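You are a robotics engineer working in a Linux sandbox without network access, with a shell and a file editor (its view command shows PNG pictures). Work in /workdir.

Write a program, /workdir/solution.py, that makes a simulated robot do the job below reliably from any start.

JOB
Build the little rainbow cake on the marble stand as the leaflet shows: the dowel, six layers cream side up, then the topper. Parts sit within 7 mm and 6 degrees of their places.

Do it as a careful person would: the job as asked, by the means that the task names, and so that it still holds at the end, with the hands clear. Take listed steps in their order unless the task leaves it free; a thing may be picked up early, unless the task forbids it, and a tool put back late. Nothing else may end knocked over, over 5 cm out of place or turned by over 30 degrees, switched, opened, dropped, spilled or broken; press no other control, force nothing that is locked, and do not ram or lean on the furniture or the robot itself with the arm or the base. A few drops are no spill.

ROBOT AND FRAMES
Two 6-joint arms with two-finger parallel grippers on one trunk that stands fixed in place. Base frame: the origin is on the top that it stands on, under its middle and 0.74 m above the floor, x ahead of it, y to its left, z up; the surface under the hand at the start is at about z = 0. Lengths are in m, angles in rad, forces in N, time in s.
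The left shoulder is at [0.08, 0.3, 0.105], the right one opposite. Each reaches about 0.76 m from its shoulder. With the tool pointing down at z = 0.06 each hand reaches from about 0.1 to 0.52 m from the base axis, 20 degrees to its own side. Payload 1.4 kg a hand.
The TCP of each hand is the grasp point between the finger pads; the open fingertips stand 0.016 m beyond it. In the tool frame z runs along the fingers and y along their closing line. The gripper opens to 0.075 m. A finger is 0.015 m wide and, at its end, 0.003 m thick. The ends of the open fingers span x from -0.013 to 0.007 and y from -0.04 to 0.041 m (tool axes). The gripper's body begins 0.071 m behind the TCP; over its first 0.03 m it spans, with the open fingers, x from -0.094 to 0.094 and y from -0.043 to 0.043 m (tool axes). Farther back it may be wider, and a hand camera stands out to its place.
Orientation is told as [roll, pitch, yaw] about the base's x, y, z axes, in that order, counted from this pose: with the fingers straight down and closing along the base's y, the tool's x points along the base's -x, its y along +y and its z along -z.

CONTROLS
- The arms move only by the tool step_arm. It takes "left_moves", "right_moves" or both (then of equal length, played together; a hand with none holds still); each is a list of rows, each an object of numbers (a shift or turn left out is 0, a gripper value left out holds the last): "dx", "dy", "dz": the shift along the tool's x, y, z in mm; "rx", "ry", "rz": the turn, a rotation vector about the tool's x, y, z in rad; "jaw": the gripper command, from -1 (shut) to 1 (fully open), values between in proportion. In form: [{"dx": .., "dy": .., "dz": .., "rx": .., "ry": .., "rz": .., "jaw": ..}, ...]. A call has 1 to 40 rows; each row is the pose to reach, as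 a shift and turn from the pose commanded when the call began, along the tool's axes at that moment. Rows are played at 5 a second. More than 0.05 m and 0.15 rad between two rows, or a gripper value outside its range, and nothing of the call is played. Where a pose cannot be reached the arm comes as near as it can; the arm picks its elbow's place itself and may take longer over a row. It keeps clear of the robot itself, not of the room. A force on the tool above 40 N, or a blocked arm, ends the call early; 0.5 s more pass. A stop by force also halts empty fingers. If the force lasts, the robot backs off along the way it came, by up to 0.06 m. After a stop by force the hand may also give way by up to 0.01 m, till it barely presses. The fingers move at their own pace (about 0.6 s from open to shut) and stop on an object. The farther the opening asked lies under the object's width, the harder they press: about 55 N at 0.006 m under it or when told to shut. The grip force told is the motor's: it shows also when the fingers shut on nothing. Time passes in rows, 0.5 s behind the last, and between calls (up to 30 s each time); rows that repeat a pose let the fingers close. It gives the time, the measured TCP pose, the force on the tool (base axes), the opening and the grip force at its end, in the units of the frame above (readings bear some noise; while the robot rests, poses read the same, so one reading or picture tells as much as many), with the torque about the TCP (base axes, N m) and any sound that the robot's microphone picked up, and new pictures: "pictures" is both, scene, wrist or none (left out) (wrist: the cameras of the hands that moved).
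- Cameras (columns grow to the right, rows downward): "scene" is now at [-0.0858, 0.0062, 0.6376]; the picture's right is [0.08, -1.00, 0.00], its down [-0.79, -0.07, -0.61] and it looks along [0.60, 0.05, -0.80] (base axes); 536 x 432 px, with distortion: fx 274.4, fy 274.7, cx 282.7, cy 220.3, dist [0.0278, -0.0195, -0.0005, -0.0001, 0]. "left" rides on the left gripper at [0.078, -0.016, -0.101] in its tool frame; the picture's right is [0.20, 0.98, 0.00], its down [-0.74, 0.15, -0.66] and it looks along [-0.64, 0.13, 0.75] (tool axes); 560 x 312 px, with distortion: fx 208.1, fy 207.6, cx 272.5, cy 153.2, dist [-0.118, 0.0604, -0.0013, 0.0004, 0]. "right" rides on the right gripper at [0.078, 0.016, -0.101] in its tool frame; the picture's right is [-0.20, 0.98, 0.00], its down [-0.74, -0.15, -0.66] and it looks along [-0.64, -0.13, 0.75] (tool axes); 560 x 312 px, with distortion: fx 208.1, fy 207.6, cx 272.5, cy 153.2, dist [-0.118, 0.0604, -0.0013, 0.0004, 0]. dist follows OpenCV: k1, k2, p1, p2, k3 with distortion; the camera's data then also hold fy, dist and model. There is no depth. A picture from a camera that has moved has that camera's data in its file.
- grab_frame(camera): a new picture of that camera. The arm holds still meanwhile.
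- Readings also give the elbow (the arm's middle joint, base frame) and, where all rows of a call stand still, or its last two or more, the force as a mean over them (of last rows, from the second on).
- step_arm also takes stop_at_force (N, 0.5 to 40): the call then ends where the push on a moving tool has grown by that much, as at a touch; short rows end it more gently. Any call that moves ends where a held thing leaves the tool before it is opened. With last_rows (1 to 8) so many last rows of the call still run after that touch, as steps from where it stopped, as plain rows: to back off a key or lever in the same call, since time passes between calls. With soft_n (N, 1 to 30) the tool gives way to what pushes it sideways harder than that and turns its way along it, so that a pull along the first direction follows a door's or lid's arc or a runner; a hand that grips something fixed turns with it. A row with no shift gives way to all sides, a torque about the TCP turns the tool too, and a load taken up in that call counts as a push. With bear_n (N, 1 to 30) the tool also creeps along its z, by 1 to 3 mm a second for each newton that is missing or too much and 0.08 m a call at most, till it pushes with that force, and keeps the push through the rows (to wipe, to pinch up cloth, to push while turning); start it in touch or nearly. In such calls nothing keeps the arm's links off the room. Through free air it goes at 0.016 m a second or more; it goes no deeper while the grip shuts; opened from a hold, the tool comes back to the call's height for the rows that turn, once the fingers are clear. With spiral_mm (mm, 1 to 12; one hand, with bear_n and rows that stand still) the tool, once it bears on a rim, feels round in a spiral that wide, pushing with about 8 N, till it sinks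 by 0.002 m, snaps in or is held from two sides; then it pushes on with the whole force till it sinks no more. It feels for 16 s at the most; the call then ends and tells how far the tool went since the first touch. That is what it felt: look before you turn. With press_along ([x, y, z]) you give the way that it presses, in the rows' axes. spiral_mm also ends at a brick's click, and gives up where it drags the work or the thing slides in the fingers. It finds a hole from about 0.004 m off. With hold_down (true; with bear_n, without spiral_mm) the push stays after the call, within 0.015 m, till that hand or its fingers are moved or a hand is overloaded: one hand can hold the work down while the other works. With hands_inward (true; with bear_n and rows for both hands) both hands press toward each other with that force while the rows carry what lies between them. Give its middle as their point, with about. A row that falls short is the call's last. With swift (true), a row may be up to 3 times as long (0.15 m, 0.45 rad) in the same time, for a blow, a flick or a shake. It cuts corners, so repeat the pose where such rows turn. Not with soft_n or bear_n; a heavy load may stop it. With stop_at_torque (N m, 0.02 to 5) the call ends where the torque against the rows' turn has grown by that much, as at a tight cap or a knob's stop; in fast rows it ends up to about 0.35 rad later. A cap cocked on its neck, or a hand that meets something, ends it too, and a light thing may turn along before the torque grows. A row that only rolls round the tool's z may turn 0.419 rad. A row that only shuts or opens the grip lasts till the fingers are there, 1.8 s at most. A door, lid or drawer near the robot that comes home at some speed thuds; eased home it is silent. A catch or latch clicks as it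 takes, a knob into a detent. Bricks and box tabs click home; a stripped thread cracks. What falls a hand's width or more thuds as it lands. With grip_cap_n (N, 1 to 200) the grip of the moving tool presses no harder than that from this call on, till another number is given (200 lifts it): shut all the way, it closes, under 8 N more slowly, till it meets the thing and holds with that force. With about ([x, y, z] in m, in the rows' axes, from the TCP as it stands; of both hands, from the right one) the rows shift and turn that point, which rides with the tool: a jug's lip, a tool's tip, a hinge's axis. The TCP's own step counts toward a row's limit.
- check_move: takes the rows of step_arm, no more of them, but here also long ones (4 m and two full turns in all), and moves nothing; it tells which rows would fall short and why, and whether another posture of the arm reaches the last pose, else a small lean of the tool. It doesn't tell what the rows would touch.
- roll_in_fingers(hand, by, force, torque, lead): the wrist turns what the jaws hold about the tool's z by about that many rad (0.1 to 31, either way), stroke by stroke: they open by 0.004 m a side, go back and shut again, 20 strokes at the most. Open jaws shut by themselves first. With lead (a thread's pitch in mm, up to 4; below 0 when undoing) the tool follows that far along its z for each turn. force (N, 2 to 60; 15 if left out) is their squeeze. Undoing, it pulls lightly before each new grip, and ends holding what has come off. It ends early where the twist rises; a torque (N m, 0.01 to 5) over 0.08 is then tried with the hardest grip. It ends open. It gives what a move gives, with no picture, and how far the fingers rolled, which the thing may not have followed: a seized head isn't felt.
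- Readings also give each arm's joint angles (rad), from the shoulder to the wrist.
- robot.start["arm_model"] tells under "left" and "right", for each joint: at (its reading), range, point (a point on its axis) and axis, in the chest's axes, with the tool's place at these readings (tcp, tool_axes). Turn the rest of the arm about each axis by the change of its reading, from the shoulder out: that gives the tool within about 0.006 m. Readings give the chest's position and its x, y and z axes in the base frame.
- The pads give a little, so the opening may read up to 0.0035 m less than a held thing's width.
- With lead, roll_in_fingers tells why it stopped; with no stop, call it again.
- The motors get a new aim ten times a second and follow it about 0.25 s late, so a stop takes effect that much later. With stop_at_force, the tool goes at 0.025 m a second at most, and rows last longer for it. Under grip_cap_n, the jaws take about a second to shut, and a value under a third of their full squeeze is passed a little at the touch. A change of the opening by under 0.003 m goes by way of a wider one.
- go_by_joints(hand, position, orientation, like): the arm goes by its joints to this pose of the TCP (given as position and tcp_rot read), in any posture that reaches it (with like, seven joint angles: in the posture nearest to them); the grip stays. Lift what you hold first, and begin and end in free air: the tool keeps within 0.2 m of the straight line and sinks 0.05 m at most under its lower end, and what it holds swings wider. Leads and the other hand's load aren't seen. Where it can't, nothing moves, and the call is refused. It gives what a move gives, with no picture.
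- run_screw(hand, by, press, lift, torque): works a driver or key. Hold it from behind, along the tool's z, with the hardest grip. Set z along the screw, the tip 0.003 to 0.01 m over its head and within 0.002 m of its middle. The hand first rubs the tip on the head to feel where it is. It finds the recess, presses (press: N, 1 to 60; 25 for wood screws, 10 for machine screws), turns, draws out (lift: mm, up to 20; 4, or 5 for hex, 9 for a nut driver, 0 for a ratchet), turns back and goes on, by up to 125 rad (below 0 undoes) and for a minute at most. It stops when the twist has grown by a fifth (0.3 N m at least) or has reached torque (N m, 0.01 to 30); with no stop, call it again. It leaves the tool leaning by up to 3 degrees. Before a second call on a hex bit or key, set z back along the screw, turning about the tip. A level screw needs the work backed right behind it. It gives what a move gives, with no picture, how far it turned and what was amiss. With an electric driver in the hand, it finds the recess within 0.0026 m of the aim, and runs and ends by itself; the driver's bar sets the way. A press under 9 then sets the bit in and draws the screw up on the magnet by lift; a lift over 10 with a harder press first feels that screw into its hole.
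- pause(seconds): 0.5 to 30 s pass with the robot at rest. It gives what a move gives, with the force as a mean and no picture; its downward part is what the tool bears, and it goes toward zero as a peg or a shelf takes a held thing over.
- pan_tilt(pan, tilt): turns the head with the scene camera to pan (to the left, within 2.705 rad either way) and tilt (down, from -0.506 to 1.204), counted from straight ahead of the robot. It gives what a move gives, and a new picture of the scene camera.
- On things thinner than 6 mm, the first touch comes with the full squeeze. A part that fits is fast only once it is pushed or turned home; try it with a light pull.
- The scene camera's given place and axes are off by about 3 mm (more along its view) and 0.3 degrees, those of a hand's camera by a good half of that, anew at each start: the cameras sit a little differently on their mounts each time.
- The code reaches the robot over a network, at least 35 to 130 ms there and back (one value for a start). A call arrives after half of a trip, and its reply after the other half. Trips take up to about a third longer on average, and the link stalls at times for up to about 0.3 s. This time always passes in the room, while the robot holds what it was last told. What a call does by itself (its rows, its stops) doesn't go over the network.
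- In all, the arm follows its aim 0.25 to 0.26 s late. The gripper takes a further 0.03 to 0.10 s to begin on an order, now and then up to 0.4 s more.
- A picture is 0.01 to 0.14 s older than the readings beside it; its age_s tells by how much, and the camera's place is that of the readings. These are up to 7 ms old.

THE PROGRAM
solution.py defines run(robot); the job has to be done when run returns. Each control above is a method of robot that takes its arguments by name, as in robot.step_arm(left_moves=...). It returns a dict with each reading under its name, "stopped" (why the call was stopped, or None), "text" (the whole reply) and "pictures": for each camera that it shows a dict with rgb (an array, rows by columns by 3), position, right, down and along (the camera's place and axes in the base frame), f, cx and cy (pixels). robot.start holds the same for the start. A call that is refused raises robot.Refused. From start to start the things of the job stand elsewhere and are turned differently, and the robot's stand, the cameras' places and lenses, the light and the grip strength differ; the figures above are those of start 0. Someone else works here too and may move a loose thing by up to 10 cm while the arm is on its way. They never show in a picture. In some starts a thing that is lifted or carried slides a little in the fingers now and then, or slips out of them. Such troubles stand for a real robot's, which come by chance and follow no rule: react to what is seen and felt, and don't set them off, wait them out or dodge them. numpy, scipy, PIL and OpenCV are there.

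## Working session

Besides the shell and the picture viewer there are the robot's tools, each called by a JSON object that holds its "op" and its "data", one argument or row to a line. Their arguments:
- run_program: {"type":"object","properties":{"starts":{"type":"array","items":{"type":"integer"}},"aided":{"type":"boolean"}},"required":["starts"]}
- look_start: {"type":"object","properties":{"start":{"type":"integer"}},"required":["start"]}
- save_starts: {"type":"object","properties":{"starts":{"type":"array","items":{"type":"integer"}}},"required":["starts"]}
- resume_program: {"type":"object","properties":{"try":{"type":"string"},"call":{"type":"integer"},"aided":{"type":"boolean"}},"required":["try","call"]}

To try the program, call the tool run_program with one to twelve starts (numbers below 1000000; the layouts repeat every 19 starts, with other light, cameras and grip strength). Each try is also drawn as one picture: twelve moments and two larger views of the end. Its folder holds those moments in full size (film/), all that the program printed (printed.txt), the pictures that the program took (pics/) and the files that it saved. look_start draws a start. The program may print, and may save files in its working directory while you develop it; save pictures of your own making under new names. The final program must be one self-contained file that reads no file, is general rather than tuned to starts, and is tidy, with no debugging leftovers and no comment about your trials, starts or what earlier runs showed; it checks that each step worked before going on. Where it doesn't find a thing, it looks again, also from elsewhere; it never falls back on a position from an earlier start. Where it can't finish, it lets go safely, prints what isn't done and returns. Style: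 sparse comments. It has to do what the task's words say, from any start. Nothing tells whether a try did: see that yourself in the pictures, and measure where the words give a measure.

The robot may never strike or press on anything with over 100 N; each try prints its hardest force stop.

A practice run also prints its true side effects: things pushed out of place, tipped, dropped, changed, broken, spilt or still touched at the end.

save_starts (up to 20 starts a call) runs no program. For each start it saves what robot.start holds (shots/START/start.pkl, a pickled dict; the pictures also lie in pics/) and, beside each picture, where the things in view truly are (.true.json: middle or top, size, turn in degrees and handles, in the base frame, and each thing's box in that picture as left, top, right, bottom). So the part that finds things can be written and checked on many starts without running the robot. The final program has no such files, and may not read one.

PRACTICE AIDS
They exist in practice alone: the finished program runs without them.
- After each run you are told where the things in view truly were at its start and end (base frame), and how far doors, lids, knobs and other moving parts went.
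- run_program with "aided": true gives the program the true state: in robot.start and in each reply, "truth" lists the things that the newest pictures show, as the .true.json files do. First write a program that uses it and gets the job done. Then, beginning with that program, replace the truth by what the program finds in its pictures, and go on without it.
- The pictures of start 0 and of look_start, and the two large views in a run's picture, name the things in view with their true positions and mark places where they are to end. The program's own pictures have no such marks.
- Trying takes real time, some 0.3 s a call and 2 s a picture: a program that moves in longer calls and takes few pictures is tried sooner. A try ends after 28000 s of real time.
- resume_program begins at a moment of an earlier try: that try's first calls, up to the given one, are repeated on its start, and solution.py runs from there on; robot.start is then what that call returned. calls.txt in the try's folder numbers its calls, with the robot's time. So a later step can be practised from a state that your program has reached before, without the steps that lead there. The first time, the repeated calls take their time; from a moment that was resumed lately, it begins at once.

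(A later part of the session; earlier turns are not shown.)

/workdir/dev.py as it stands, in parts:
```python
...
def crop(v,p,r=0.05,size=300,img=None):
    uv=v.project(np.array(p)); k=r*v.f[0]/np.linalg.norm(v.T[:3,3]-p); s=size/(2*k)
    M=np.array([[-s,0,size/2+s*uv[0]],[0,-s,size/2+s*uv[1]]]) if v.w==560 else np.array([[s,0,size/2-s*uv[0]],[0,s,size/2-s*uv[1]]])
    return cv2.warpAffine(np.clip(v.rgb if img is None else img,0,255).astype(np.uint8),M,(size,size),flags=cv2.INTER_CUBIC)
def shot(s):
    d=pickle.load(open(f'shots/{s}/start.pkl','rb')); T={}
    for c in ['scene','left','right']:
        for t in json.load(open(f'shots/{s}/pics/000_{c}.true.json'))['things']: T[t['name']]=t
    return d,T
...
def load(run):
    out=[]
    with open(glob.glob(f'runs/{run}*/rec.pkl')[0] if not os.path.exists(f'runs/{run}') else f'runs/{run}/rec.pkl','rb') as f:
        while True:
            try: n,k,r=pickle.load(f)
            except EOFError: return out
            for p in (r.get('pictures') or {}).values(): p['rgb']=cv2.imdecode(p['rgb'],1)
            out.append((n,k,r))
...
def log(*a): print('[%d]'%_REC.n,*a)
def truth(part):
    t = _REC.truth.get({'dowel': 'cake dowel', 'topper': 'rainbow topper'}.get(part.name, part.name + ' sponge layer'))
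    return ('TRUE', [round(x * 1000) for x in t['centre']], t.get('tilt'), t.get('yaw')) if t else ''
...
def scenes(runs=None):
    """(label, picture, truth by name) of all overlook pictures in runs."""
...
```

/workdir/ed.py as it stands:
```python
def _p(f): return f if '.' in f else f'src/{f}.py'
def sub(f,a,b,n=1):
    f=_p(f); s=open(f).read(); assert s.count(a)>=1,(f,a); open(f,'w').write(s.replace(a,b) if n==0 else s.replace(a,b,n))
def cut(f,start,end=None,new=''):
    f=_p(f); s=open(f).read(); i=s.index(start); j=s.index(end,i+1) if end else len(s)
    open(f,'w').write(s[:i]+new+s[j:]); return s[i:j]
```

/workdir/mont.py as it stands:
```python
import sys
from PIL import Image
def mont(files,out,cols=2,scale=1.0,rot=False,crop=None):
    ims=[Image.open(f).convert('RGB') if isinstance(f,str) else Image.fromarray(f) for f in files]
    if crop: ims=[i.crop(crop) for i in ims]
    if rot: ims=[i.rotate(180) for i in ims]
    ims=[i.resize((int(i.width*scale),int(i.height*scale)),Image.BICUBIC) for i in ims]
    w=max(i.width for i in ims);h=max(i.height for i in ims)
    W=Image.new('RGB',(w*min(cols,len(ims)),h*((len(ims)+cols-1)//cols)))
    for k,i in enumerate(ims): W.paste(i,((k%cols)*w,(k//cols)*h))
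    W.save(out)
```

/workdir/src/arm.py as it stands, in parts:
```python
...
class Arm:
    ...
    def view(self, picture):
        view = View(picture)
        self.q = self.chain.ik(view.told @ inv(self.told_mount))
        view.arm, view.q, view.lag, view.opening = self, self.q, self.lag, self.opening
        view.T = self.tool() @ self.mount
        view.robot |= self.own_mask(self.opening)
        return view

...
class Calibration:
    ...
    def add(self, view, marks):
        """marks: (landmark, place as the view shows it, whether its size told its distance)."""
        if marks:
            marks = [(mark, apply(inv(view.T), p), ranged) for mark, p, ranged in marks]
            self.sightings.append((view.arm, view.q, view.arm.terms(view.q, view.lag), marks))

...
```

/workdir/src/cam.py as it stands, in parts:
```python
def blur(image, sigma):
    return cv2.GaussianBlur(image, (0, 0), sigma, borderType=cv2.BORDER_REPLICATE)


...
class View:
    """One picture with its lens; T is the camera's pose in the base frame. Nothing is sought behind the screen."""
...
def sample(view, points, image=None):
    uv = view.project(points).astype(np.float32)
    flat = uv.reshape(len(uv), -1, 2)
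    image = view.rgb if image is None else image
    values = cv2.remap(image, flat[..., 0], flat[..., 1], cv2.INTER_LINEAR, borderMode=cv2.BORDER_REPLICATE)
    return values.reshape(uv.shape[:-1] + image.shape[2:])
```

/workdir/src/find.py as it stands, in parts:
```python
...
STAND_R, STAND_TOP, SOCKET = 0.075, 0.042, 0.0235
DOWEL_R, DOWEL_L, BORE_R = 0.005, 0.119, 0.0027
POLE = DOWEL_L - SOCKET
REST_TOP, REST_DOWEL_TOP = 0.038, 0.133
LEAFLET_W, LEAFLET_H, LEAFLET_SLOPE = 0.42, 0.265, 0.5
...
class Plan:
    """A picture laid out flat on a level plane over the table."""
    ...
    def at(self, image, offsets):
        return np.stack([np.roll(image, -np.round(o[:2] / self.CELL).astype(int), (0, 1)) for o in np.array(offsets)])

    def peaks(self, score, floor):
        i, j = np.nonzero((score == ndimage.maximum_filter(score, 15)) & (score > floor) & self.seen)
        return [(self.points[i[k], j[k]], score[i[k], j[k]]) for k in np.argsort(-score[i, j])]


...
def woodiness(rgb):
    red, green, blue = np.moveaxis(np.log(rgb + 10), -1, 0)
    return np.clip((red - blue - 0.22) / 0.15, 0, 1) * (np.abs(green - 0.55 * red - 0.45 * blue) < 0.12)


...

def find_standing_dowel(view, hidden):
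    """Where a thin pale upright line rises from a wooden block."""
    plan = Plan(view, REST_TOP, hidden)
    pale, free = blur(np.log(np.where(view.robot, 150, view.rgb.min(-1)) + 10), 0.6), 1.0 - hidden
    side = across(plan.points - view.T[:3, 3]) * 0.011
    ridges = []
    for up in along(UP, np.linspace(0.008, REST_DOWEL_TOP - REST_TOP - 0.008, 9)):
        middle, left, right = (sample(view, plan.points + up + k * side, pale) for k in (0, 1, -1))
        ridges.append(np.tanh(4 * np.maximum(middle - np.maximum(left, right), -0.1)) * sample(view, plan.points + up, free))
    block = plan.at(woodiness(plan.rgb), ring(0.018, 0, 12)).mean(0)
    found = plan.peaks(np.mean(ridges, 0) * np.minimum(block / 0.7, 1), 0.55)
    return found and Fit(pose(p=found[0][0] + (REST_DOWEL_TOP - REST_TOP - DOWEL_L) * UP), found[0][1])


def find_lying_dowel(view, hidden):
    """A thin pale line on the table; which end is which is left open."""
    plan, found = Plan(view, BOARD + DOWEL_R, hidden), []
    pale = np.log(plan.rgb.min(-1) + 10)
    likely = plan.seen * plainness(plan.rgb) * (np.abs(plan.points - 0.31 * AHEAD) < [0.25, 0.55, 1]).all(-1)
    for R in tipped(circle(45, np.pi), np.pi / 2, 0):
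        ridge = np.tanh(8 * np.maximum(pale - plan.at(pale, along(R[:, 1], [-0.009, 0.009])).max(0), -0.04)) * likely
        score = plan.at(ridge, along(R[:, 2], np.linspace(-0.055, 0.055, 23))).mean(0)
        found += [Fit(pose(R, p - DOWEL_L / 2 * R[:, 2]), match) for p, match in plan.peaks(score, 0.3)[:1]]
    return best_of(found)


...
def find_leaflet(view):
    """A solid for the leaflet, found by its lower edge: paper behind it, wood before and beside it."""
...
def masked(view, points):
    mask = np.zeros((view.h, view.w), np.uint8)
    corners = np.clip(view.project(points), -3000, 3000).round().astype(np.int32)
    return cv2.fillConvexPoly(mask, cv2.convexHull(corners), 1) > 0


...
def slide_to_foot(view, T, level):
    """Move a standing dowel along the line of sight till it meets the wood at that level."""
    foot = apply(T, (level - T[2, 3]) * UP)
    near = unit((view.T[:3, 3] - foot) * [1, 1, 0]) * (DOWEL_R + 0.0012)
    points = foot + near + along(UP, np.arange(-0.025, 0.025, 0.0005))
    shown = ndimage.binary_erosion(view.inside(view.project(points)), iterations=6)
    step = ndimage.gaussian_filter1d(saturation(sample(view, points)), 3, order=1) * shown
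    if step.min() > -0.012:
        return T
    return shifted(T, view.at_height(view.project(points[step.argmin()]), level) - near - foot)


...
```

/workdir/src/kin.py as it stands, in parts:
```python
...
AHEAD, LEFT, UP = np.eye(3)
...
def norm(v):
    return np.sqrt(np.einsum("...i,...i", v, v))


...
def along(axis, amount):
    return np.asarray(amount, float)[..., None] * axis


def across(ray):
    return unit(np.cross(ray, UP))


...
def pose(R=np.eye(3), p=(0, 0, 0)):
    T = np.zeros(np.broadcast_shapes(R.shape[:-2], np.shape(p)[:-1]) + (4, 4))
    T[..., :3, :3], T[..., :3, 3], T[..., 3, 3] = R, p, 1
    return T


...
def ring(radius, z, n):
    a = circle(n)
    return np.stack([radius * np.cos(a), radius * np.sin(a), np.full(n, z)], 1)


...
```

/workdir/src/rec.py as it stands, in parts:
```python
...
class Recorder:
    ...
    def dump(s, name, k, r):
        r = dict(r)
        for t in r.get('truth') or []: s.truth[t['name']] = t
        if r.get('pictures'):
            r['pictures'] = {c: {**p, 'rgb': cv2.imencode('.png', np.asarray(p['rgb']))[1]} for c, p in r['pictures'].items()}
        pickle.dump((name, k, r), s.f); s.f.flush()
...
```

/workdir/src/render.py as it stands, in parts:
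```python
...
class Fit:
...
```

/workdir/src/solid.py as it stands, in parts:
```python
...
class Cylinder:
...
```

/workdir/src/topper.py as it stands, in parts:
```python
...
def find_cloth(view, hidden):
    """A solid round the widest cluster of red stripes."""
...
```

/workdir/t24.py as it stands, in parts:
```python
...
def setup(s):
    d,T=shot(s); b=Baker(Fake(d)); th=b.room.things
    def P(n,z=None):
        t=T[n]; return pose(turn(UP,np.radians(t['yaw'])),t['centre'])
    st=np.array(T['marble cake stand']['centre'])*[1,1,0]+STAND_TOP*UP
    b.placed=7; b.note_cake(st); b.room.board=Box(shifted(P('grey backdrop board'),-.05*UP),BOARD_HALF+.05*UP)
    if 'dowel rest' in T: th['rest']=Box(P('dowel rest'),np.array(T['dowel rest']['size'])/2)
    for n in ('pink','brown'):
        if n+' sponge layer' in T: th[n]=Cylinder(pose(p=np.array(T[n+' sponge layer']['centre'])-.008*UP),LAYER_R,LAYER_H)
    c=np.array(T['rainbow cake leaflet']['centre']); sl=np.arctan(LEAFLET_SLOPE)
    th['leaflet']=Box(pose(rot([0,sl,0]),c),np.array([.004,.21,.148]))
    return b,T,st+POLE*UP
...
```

View /workdir/v/a.png

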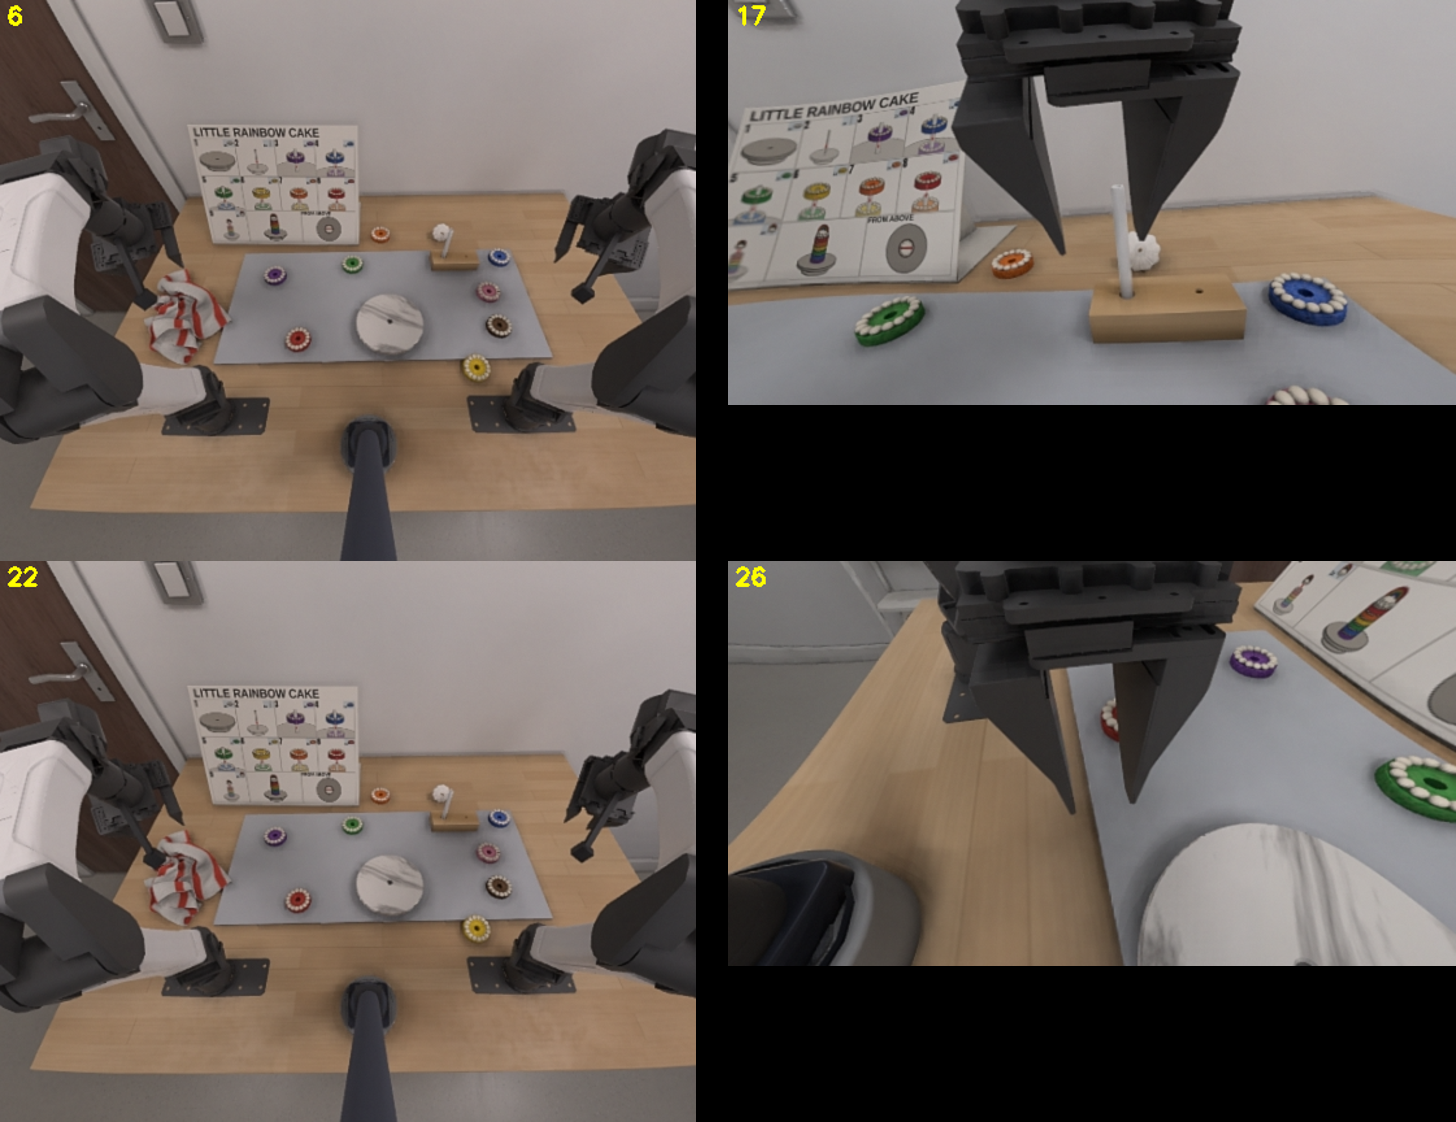

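```bash
cd /workdir && cat > t97.py <<'E'
from dev import *
S=scenes(); out=[]; seen=set()
for lab,p,T in S:
    t=T.get('cake dowel'); r=T.get('dowel rest')
    if not t or not r: continue
    if abs(t['centre'][2]-0.074)>0.002 or norm(np.subtract(t['centre'],r['centre'])[:2])>0.035: continue
    key=lab.split(':')[0].split('_')[1]+str(np.round(p['along'],1))
    if key in seen: continue
    seen.add(key); out.append((lab,p,T))
pickle.dump(out,open('standing.pkl','wb')); print(len(out),len(S))
E
time python3 t97.py; cat > t98.py <<'E'
from dev import *
S=pickle.load(open('standing.pkl','rb'))
for s in range(19): d,T=shot(s); S.append((f'shot{s}',d['pictures']['scene'],T))
E=[]
for lab,p,T in S:
    v=View(p); t=np.array(T['cake dowel']['centre'])
    if sample(v,t+along(UP,[-0.03,0,0.05]),v.robot*1.0).max()>0: continue
    v.screen=find_leaflet(v)
    row=[]
    top=Cylinder(pose(p=np.array(T['rainbow topper']['centre'])*[1,1,0]),0.03,0.06) if 'rainbow topper' in T else None
    for hid in (v.robot, v.robot|(ndimage.binary_dilation(masked(v,top.hull),iterations=2) if top else False)):
        f=find_standing_dowel(v,hid)
        row+=[*((f.p-t)[:2]*1000),f.match] if f else [np.nan]*3
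    E.append(row)
    if not np.abs(row).max()<12: print(lab,np.round(row,2))
E=np.array(E); print(len(E),np.nanmean(E,0),np.nanstd(E,0),np.nanmin(E,0),np.nanmax(E,0))
E
time python3 t98.py
```

```text
74 337
020_start30:3 [12.5  -0.    0.92  2.5   5.    0.55]
021_start25:3 [-3.5   2.5   0.75   nan   nan   nan]
025_start29:3 [4.   2.5  0.95  nan  nan  nan]
025_start31:3 [ 9.   -2.5   0.62   nan   nan   nan]
025_start33:3 [  -8.5     8.5     0.72 -323.5   -16.5     0.56]
025_start36:3 [14.5  -3.5   0.93 14.5  -3.5   0.93]
028_start33:3 [  -8.5     8.5     0.71 -323.5   -16.5     0.56]
029_start44:3 [1.5 2.5 0.8 nan nan nan]
029_start48:3 [6.5  2.5  0.95  nan  nan  nan]
029_start50:3 [-23.5   17.5    0.69    nan    nan    nan]
030_start45:3 [12.   -1.    0.92 12.   -1.    0.92]
030_start51:3 [-11.    12.5    0.84 -11.    12.5    0.84]
030_start52:3 [-11.     3.5    0.77    nan    nan    nan]
033_start101:3 [ 6.5  -2.5   0.78   nan   nan   nan]
033_start106:3 [ 12.5  -10.     0.93    nan    nan    nan]
033_start107:3 [-26.    12.5    0.71    nan    nan    nan]
034_start112:3 [14.5 -1.   0.9 14.5 -1.   0.9]
034_start120:3 [-1.   2.5  0.7  nan  nan  nan]
035_start125:6 [ -2.5    2.5    0.92 -27.5   15.     0.66]
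035_start126:6 [ 9.  -0.   0.7  nan  nan  nan]
035_start128:6 [-26.    11.     0.62    nan    nan    nan]
shot3 [14.   -7.5   0.97 14.   -7.5   0.97]
shot6 [14.    5.    0.85   nan   nan   nan]
shot12 [ 6.5  -7.5   0.74   nan   nan   nan]
shot14 [ -13.5     8.5     0.86 -331.    -16.5     0.64]
shot16 [nan nan nan nan nan nan]
93 [ 2.6902  0.7446  0.8952 -9.526  -0.2078  0.8923] [ 7.8206  4.6277  0.0819 64.0365  5.2653  0.1025] [ -26.      -10.        0.6195 -331.      -16.5       0.552 ] [14.5    17.5     0.9764 14.5    15.      0.9764]
real	0m27.359s
user	0m19.996s
sys	0m5.605s

real	1m45.569s
user	1m40.956s
sys	0m3.663s
```

```bash
cd /workdir && cat > t99.py <<'E'
from dev import *
S=pickle.load(open('standing.pkl','rb'))
for s in range(19): d,T=shot(s); S.append((f'shot{s}',d['pictures']['scene'],T))
ims=[]
for lab,p,T in S:
    if lab.split(':')[0] in '020_start30 021_start25 025_start31 025_start33 025_start36 029_start50 030_start51 033_start101 033_start106 033_start107 034_start112 034_start120 035_start125 035_start126 035_start128 shot3 shot6 shot12 shot14 shot16'.split():
        v=View(p); t=np.array(T['cake dowel']['centre']); im=crop(v,t*[1,1,0]+[0,-0.02,0.05],0.13,280); cv2.putText(im,lab,(3,14),0,.45,(255,255,0),1); ims.append(im)
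mont(ims[:20],'v/a.png',5,1)
E
python3 t99.py
```

```text
(no output)
```

View /workdir/v/a.png

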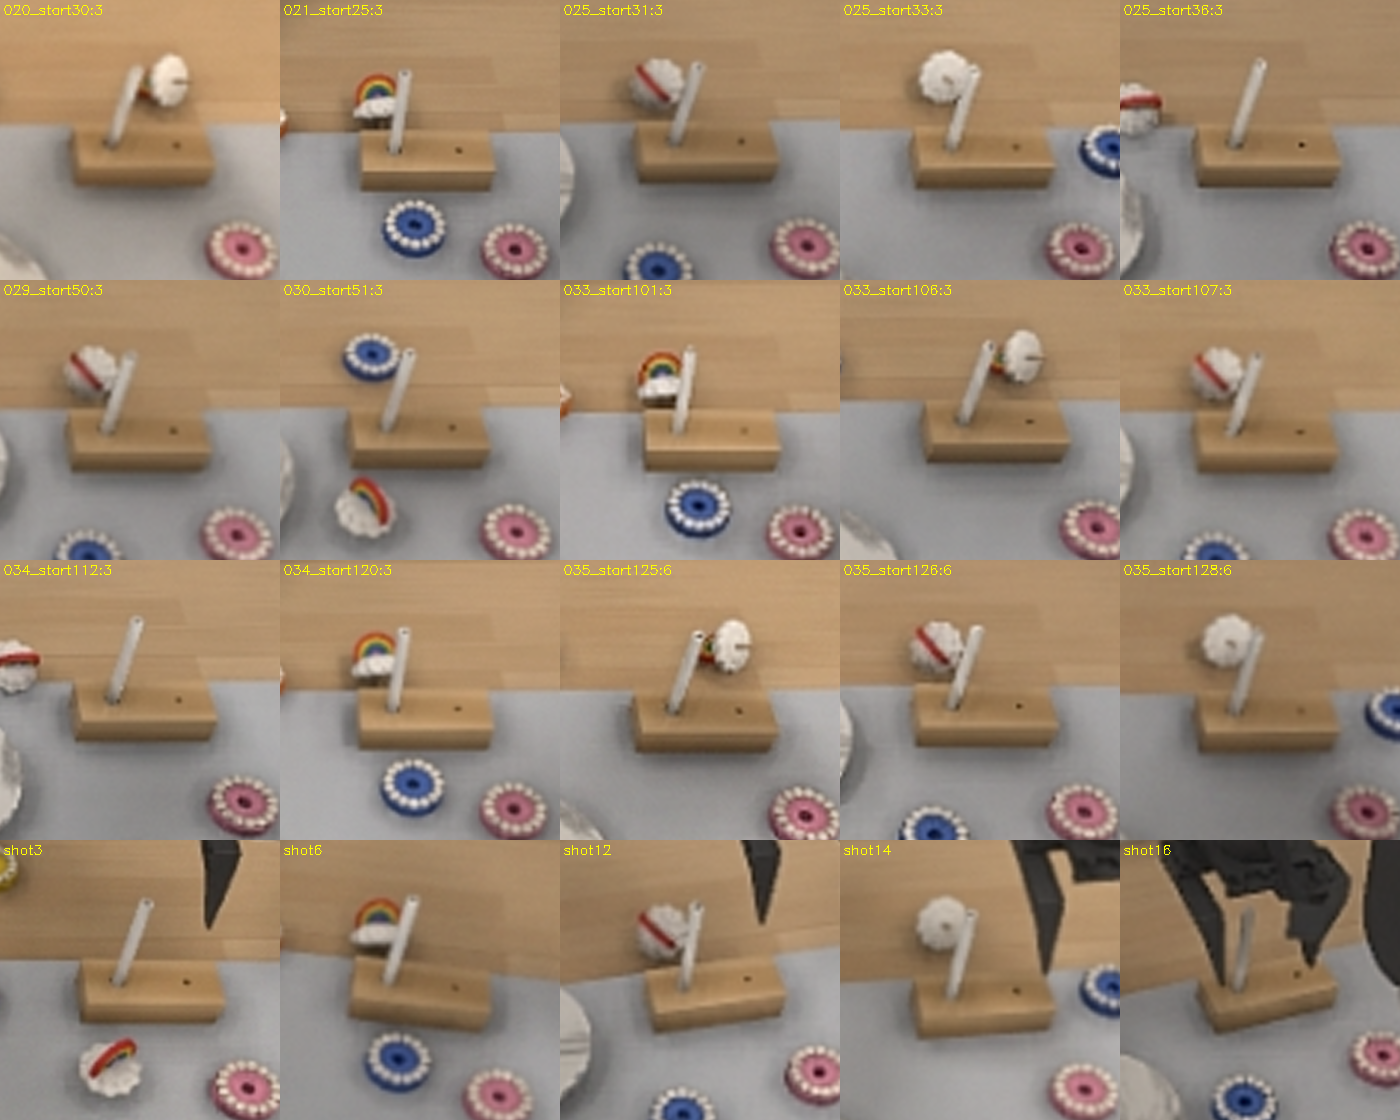

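```bash
cd /workdir && python3 - <<'E'
from ed import *
cut('find','def find_standing_dowel','def find_lying_dowel','''def find_standing_dowel(view, hidden):
    """Where a thin pale upright line rises from a wooden block."""
    plan = Plan(view, REST_TOP, hidden)
    pale = blur(np.log(np.where(view.robot, 150, view.rgb.min(-1)) + 10), 0.6)
    side = across(plan.points - view.T[:3, 3]) * 0.011
    points = plan.points + along(UP, np.linspace(0.008, REST_DOWEL_TOP - REST_TOP - 0.008, 9))[:, None, None]
    middle, *flanks = (sample(view, points + k * side, pale) for k in (0, 1, -1))
    ridges = np.tanh(4 * np.maximum(middle - flanks, -0.1))
    foot = np.minimum(ridges[:, :2].min((0, 1)), np.tanh(4 * (middle[0] - sample(view, plan.points - 0.02 * UP, pale))))
    block = plan.at(woodiness(plan.rgb), ring(0.018, 0, 12)).mean(0)
    found = plan.peaks((foot + ridges.min(0).mean(0) + ridges.max(0).mean(0)) / 3 * np.minimum(block / 0.7, 1), 0.3)
    if found:
        T = pose(p=found[0][0] + (REST_DOWEL_TOP - REST_TOP - DOWEL_L) * UP)
        return Fit(slide_to_foot(view, T, REST_TOP), found[0][1])


''')
E
cat > t98.py <<'E'
from dev import *
S=pickle.load(open('standing.pkl','rb'))
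for s in range(19): d,T=shot(s); S.append((f'shot{s}',d['pictures']['scene'],T))
E=[]
for lab,p,T in S[int(sys.argv[1])::2]:
    v=View(p); t=np.array(T['cake dowel']['centre'])
    if sample(v,t+along(UP,[-0.03,0,0.05]),v.robot*1.0).max()>0: continue
    v.screen=find_leaflet(v)
    row=[]
    own=Cylinder(pose(p=t*[1,1,0]),0.03,0.1)
    for hid in (v.robot, v.robot|masked(v,own.hull)):
        f=find_standing_dowel(v,hid)
        row+=[*((f.p-t)[:2]*1000),f.match] if f else [np.nan]*3
    E.append(row)
    if not np.abs(row[:2]).max()<9 or row[2]<0.75 or row[5]>0.55: print(lab,np.round(row,2))
E=np.array(E); print(len(E),np.nanmean(E,0),np.nanstd(E,0),np.nanmin(E,0),np.nanmax(E,0),sep='\n')
E
python3 t98.py 0 > o0.txt & python3 t98.py 1; wait; cat o0.txt
```

```text
Traceback (most recent call last):
  File "/workdir/t98.py", line 12, in <module>
    f=find_standing_dowel(v,hid)
  File "src/find.py", line 153, in find_standing_dowel
    middle, *flanks = (sample(view, points + k * side, pale) for k in (0, 1, -1))
    ^^^^^^^^^^^^^^^
  File "src/find.py", line 153, in <genexpr>
    middle, *flanks = (sample(view, points + k * side, pale) for k in (0, 1, -1))
                       ~~~~~~^^^^^^^^^^^^^^^^^^^^^^^^^^^^^^^
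  File "src/cam.py", line 79, in sample
    values = cv2.remap(image, flat[..., 0], flat[..., 1], cv2.INTER_LINEAR, borderMode=cv2.BORDER_REPLICATE)
cv2.error: OpenCV(4.12.0) /io/opencv/modules/imgproc/src/imgwarp.cpp:1713: error: (-215:Assertion failed) dst.cols < SHRT_MAX && dst.rows < SHRT_MAX && src.cols < SHRT_MAX && src.rows < SHRT_MAX in function 'remap'

Traceback (most recent call last):
  File "/workdir/t98.py", line 12, in <module>
    f=find_standing_dowel(v,hid)
  File "src/find.py", line 153, in find_standing_dowel
    middle, *flanks = (sample(view, points + k * side, pale) for k in (0, 1, -1))
    ^^^^^^^^^^^^^^^
  File "src/find.py", line 153, in <genexpr>
    middle, *flanks = (sample(view, points + k * side, pale) for k in (0, 1, -1))
                       ~~~~~~^^^^^^^^^^^^^^^^^^^^^^^^^^^^^^^
  File "src/cam.py", line 79, in sample
    values = cv2.remap(image, flat[..., 0], flat[..., 1], cv2.INTER_LINEAR, borderMode=cv2.BORDER_REPLICATE)
cv2.error: OpenCV(4.12.0) /io/opencv/modules/imgproc/src/imgwarp.cpp:1713: error: (-215:Assertion failed) dst.cols < SHRT_MAX && dst.rows < SHRT_MAX && src.cols < SHRT_MAX && src.rows < SHRT_MAX in function 'remap'
```

```bash
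cd /workdir && sed -n 56,82p src/cam.py
```

```text
    def project(self, points):
        return self.pixels(apply(inv(self.T), points))

    def rays(self, uv):
        """Unit rays in the camera's axes."""
        uv = np.asarray(uv, float)
        K = np.array([[self.f[0], 0, self.c[0]], [0, self.f[1], self.c[1]], [0, 0, 1]])
        xy = cv2.undistortPoints(uv.reshape(-1, 1, 2), K, self.dist).reshape(uv.shape)
        return unit(np.concatenate([xy, np.ones(uv.shape[:-1] + (1,))], -1))

    def at_height(self, uv, z):
        d = self.rays(uv) @ self.T[:3, :3].T
        return self.T[:3, 3] + d * (z - self.T[2, 3]) / d[..., 2:]

    def inside(self, uv, margin=0):
        return np.all((uv >= margin) & (uv <= np.array([self.w, self.h]) - 1 - margin), -1)


def sample(view, points, image=None):
    uv = view.project(points).astype(np.float32)
    flat = uv.reshape(len(uv), -1, 2)
    image = view.rgb if image is None else image
    values = cv2.remap(image, flat[..., 0], flat[..., 1], cv2.INTER_LINEAR, borderMode=cv2.BORDER_REPLICATE)
    return values.reshape(uv.shape[:-1] + image.shape[2:])
```

```bash
cd /workdir && python3 - <<'E'
from ed import *
cut('find','def find_standing_dowel','def find_lying_dowel','''def find_standing_dowel(view, hidden):
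    """Where a thin pale upright line rises from a wooden block."""
    plan = Plan(view, REST_TOP, hidden)
    pale = blur(np.log(np.where(view.robot, 150, view.rgb.min(-1)) + 10), 0.6)
    side, ups = across(plan.points - view.T[:3, 3]) * 0.011, along(UP, np.linspace(0.008, POLE - 0.008, 9))
    middle, *flanks = np.array([[sample(view, plan.points + up + k * side, pale) for up in ups] for k in (0, 1, -1)])
    ridges = np.tanh(4 * np.maximum(middle - flanks, -0.1))
    foot = np.minimum(ridges[:, :2].min((0, 1)), np.tanh(4 * (middle[0] - sample(view, plan.points - 0.02 * UP, pale))))
    block = plan.at(woodiness(plan.rgb), ring(0.018, 0, 12)).mean(0)
    found = plan.peaks((foot + ridges.min(0).mean(0) + ridges.max(0).mean(0)) / 3 * np.minimum(block / 0.7, 1), 0.3)
    return found and Fit(slide_to_foot(view, pose(p=found[0][0] - SOCKET * UP), REST_TOP), found[0][1])


''')
sub('find','REST_TOP, REST_DOWEL_TOP = 0.038, 0.133','REST_TOP = 0.038')
E
grep -n REST_DOWEL_TOP src/*.py; python3 t98.py 0 > o0.txt & python3 t98.py 1; wait; cat o0.txt
```

```text
008_start16:9 [ 11.5   -2.5    0.88 171.5  755.     0.61]
009_start4:3 [  16.5    -5.      0.9  -287.29  -20.77    0.56]
013_start8:3 [  9.     2.5    0.92 179.   762.5    0.54]
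016_start23:3 [  14.     -2.5     0.93 -287.7   -22.93    0.58]
017_start23:3 [  11.5    -2.5     0.92 -287.7   -22.93    0.58]
018_start24:3 [   5.5    -4.      0.91 -318.07  109.11    0.89]
020_start35:3 [   9.     -2.5     0.9  -291.    590.      0.68]
021_start38:3 [  11.5    -1.      0.87 -328.5    21.5     0.63]
023_start43:3 [  15.5    -9.      0.93 -312.97  106.56    0.89]
025_start27:3 [  11.5    -2.5     0.93 -293.5   161.61    0.58]
025_start29:3 [  14.     -0.      0.95 -298.5   580.      0.7 ]
025_start32:3 [  11.5    -5.      0.9  -268.27    0.25    0.46]
025_start34:3 [   9.      2.5     0.92 -308.5    82.5     0.64]
025_start37:3 [  16.5    -2.5     0.94 -316.    112.5     0.65]
028_start33:3 [  -6.      6.      0.79 -320.09  -20.13    0.69]
029_start41:3 [ 11.5   -2.5    0.9  184.   747.5    0.49]
029_start44:3 [   5.4     3.14    0.9  -258.04  563.27    0.59]
029_start48:3 [   9.      2.5     0.94 -296.    585.      0.72]
029_start53:3 [   4.     -0.      0.94 -308.5    75.      0.66]
030_start45:3 [  17.     -1.      0.89 -255.5   576.5     0.65]
030_start52:3 [   6.5    -4.      0.81 -320.6   -24.65    0.71]
033_start101:3 [   6.5    -2.5     0.88 -284.99    5.25    0.56]
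033_start107:3 [   1.5    -0.      0.81 -291.    135.      0.64]
034_start111:3 [  14.     -5.      0.93 -301.    590.      0.71]
034_start113:3 [   4.25    0.82    0.96 -323.5   115.      0.65]
034_start115:3 [   6.5    -2.5     0.92 -311.     50.      0.71]
034_start119:3 [-327.    118.5     0.95 -327.    118.5     0.95]
034_start121:3 [  12.     -1.      0.94 -258.    576.5     0.61]
035_start123:6 [ 15.5   -2.     0.93 180.5  795.5    0.57]
035_start125:6 [  10.     -2.5     0.93 -382.5   407.5     0.42]
035_start127:6 [  16.5   -10.      0.9  -265.15   -0.25    0.52]
035_start129:6 [  11.5     2.5     0.91 -306.     80.      0.63]
035_start131:6 [  12.     -6.      0.83 -305.5   194.      0.7 ]
035_start133:6 [  11.5    -1.      0.91 -332.63   22.21    0.62]
shot1 [  -0.8     0.5     0.96 -303.5   570.      0.71]
shot3 [ 16.5   -7.5    0.95 148.65 121.31   0.48]
shot5 [  15.5    -6.5     0.92 -313.19  106.71    0.87]
shot7 [   7.     -1.      0.97 -295.5   591.5     0.71]
shot9 [  10.5    -2.      0.77 -312.     20.5     0.54]
shot11 [  10.     -0.      0.96 -385.     25.      0.37]
shot13 [   9.     -7.5     0.93 -271.67    1.08    0.5 ]
shot15 [  11.5    -0.      0.95 -311.     85.      0.59]
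shot17 [   7.      1.5     0.93 -278.05   82.99    0.7 ]
46
[   2.3555    0.7381    0.9105 -232.5164  267.4608    0.624 ]
[ 49.3476  17.8487   0.0438 173.5139 284.8843   0.1207]
[-327.      -10.        0.7739 -385.      -24.6476    0.3669]
[ 17.     118.5      0.968  184.     795.5      0.9474]
008_start11:9 [ 10.    -0.     0.94 177.5  767.5    0.56]
008_start2:9 [   9.     -0.      0.95 -281.81  170.33    0.56]
016_start21:3 [  14.     -7.5     0.93 -276.58  170.15    0.57]
017_start21:3 [  16.5    -7.5     0.95 -277.97  165.32    0.52]
018_start19:3 [   6.5    -1.      0.94 -331.4    16.9     0.64]
020_start30:3 [  10.     -0.      0.91 -377.5   405.      0.41]
021_start20:3 [  14.     -2.5     0.92 -303.5    47.5     0.65]
023_start38:3 [   6.5     1.5     0.91 -328.5    21.5     0.63]
025_start26:3 [   9.5     1.5     0.93 -253.    576.5     0.64]
025_start28:3 [ 15.5   -9.5    0.91 188.   790.5    0.58]
025_start31:3 [  11.5    -2.5     0.81 -280.97  131.67    0.67]
025_start33:3 [   9.      1.      0.81 -320.09  -20.12    0.68]
025_start36:3 [  14.5    -3.5     0.93 -303.    199.      0.66]
028_start19:3 [   4.      1.5     0.95 -331.4    16.9     0.64]
029_start39:3 [   6.5   -2.5    0.9 -308.5   47.5    0.7]
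029_start42:3 [  14.     -0.      0.92 -283.9   -21.51    0.66]
029_start50:3 [   6.5     5.      0.82 -288.5   140.      0.63]
030_start40:3 [  19.     -2.5     0.93 -275.06  139.87    0.55]
030_start47:3 [  15.5    -2.      0.82 -184.5   555.5     0.56]
030_start51:3 [  11.5     2.5     0.85 -266.27   10.97    0.45]
030_start54:3 [   9.     -0.      0.92 -293.5   590.      0.68]
033_start106:3 [  15.    -10.      0.94 -377.5   400.      0.41]
033_start110:3 [  11.5     2.5     0.92 -303.5    82.5     0.6 ]
034_start112:3 [  22.     -3.5     0.89 -295.5   196.5     0.69]
034_start114:3 [   6.5    -3.5     0.94 -328.5    16.5     0.61]
034_start116:3 [  16.5    -5.      0.83 -278.62  170.38    0.61]
034_start118:3 [   4.     -0.      0.93 -293.39  -19.85    0.64]
034_start120:3 [   9.      2.5     0.86 -264.41  567.71    0.55]
035_start122:6 [   1.5    -5.      0.92 -301.    157.5     0.61]
035_start124:6 [  11.5    -7.5     0.87 -297.01  579.6     0.71]
035_start126:6 [  16.5    -2.5     0.86 -281.63  136.15    0.6 ]
035_start128:6 [   4.     -1.5     0.72 -328.5   -21.5     0.62]
035_start130:6 [  14.     -7.5     0.94 -298.5   590.      0.69]
035_start132:6 [  21.5    -2.5     0.89 -318.5   115.      0.64]
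shot0 [  11.5    -6.      0.95 -288.5   579.      0.72]
shot2 [  14.     -2.5     0.97 -279.51  139.97    0.52]
shot4 [  11.5    -2.5     0.87 -287.16  -20.83    0.63]
shot6 [  14.      5.      0.93 -291.    582.5     0.74]
shot8 [   9.      2.5     0.93 -291.93  164.03    0.62]
shot12 [  16.5   -12.5     0.84 -281.    120.      0.48]
shot14 [  -1.      3.5     0.85 -327.97  -19.71    0.76]
shot16 [-291.    585.      0.67 -291.    585.      0.67]
shot18 [  14.     -7.5     0.94 -321.    112.5     0.64]
47
[   4.3723   10.6596    0.8944 -255.867   264.1021    0.6062]
[ 43.8407  84.7799   0.0595 135.11   259.7092   0.0792]
[-291.      -12.5       0.6694 -377.5     -21.5055    0.408 ]
[ 22.     585.       0.9733 188.     790.5      0.7601]
```

```bash
cd /workdir && python3 - <<'E'
from ed import *
sub('find','''    ridges = np.tanh(4 * np.maximum(middle - flanks, -0.1))
    foot = np.minimum(ridges[:, :2].min((0, 1)), np.tanh(4 * (middle[0] - sample(view, plan.points - 0.02 * UP, pale))))
    block = plan.at(woodiness(plan.rgb), ring(0.018, 0, 12)).mean(0)
''','''    ridges = np.tanh(4 * np.maximum(middle - flanks, -0.1))
    foot = np.minimum(ridges[:, 1:3].min((0, 1)), np.tanh(4 * (middle[0] - sample(view, plan.points - 0.015 * UP, pale))))
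    block = plan.at(woodiness(plan.rgb) * plan.seen, ring(0.018, 0, 12)).mean(0)
''')
sub('find','if step.min() > -0.012:','if step.min() * norm(view.T[:3, 3] - foot) > -0.0022:')
sub('t98.py','''    for hid in (v.robot, v.robot|masked(v,own.hull)):''','''    H=v.robot.copy()
    for n,x in T.items():
        if 'layer' in n or 'topper' in n and int(sys.argv[2]): H|=masked(v,Cylinder(pose(p=np.array(x['centre'])*[1,1,0]),0.03,0.06 if 'topper' in n else 0.024).hull)
    cl=find_cloth(v,H)
    if cl: H|=masked(v,cl.hull)
    H=ndimage.binary_dilation(H,iterations=2)
    for hid in (H, H|masked(v,own.hull)):''')
E
python3 t98.py 0 1 > o0.txt & python3 t98.py 1 1; wait; cat o0.txt
```

```text
009_start4:3 [ 10.59  -4.66   0.89 196.56 764.24   0.44]
016_start23:3 [  9.22  -1.     0.89 188.87 770.03   0.46]
023_start43:3 [ 11.54  -7.41   0.94 220.09 767.17   0.46]
025_start37:3 [ 11.96  -0.17   0.94 200.5  766.48   0.48]
030_start45:3 [10.23  0.41  0.91   nan   nan   nan]
033_start101:3 [-19.86   3.22   0.79    nan    nan    nan]
shot3 [ 10.62  -5.1    0.94  68.07 -78.3    0.32]
shot5 [  13.7    -5.79    0.93 -147.    861.      0.37]
shot9 [ 14.94  -3.89   0.78 208.58 799.04   0.42]
46
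[  4.6866  -0.2434   0.8994 119.8241 726.6744   0.4379]
[  5.577    3.1324   0.0536 162.4557 166.3354   0.0548]
[ -19.8614   -7.4114    0.7643 -421.      -78.3047    0.3087]
[ 14.9425   6.7604   0.9671 220.0882 861.       0.5098]
016_start21:3 [  10.14   -5.7     0.93 -122.9   762.33    0.35]
020_start30:3 [  12.09    0.18    0.93  -77.5  -265.      0.4 ]
021_start20:3 [ 9.02 -1.58  0.93   nan   nan   nan]
025_start28:3 [  9.25  -6.61   0.91 199.2  801.76   0.48]
025_start31:3 [   9.88   -3.32    0.8  -381.    382.5     0.31]
025_start36:3 [  9.58  -1.54   0.94 207.28 782.71   0.49]
029_start42:3 [  9.45  -0.17   0.91 192.15 760.85   0.46]
030_start40:3 [11.26 -0.38  0.94   nan   nan   nan]
030_start47:3 [ 11.47  -0.19   0.81 198.66 801.94   0.49]
033_start106:3 [12.11 -8.7   0.95   nan   nan   nan]
034_start112:3 [ 14.74  -0.11   0.89 201.39 778.38   0.45]
034_start120:3 [3.27 4.08 0.7   nan  nan  nan]
035_start128:6 [  1.37  -0.5    0.74 186.57 753.45   0.48]
035_start132:6 [ 12.85   1.32   0.9  193.33 768.92   0.45]
shot12 [  9.74 -10.83   0.82  58.98 463.7    0.42]
shot16 [10.05 -4.33  0.42   nan   nan   nan]
shot18 [10.36 -6.02  0.94   nan   nan   nan]
47
[  5.2266  -0.2626   0.8782  72.7002 585.1288   0.4206]
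[  4.6996   4.0774   0.0924 191.615  347.346    0.0675]
[  -5.4117  -10.8266    0.4155 -428.5    -356.5586    0.309 ]
[ 14.744    6.7584   0.9642 207.2833 801.9368   0.5234]
```

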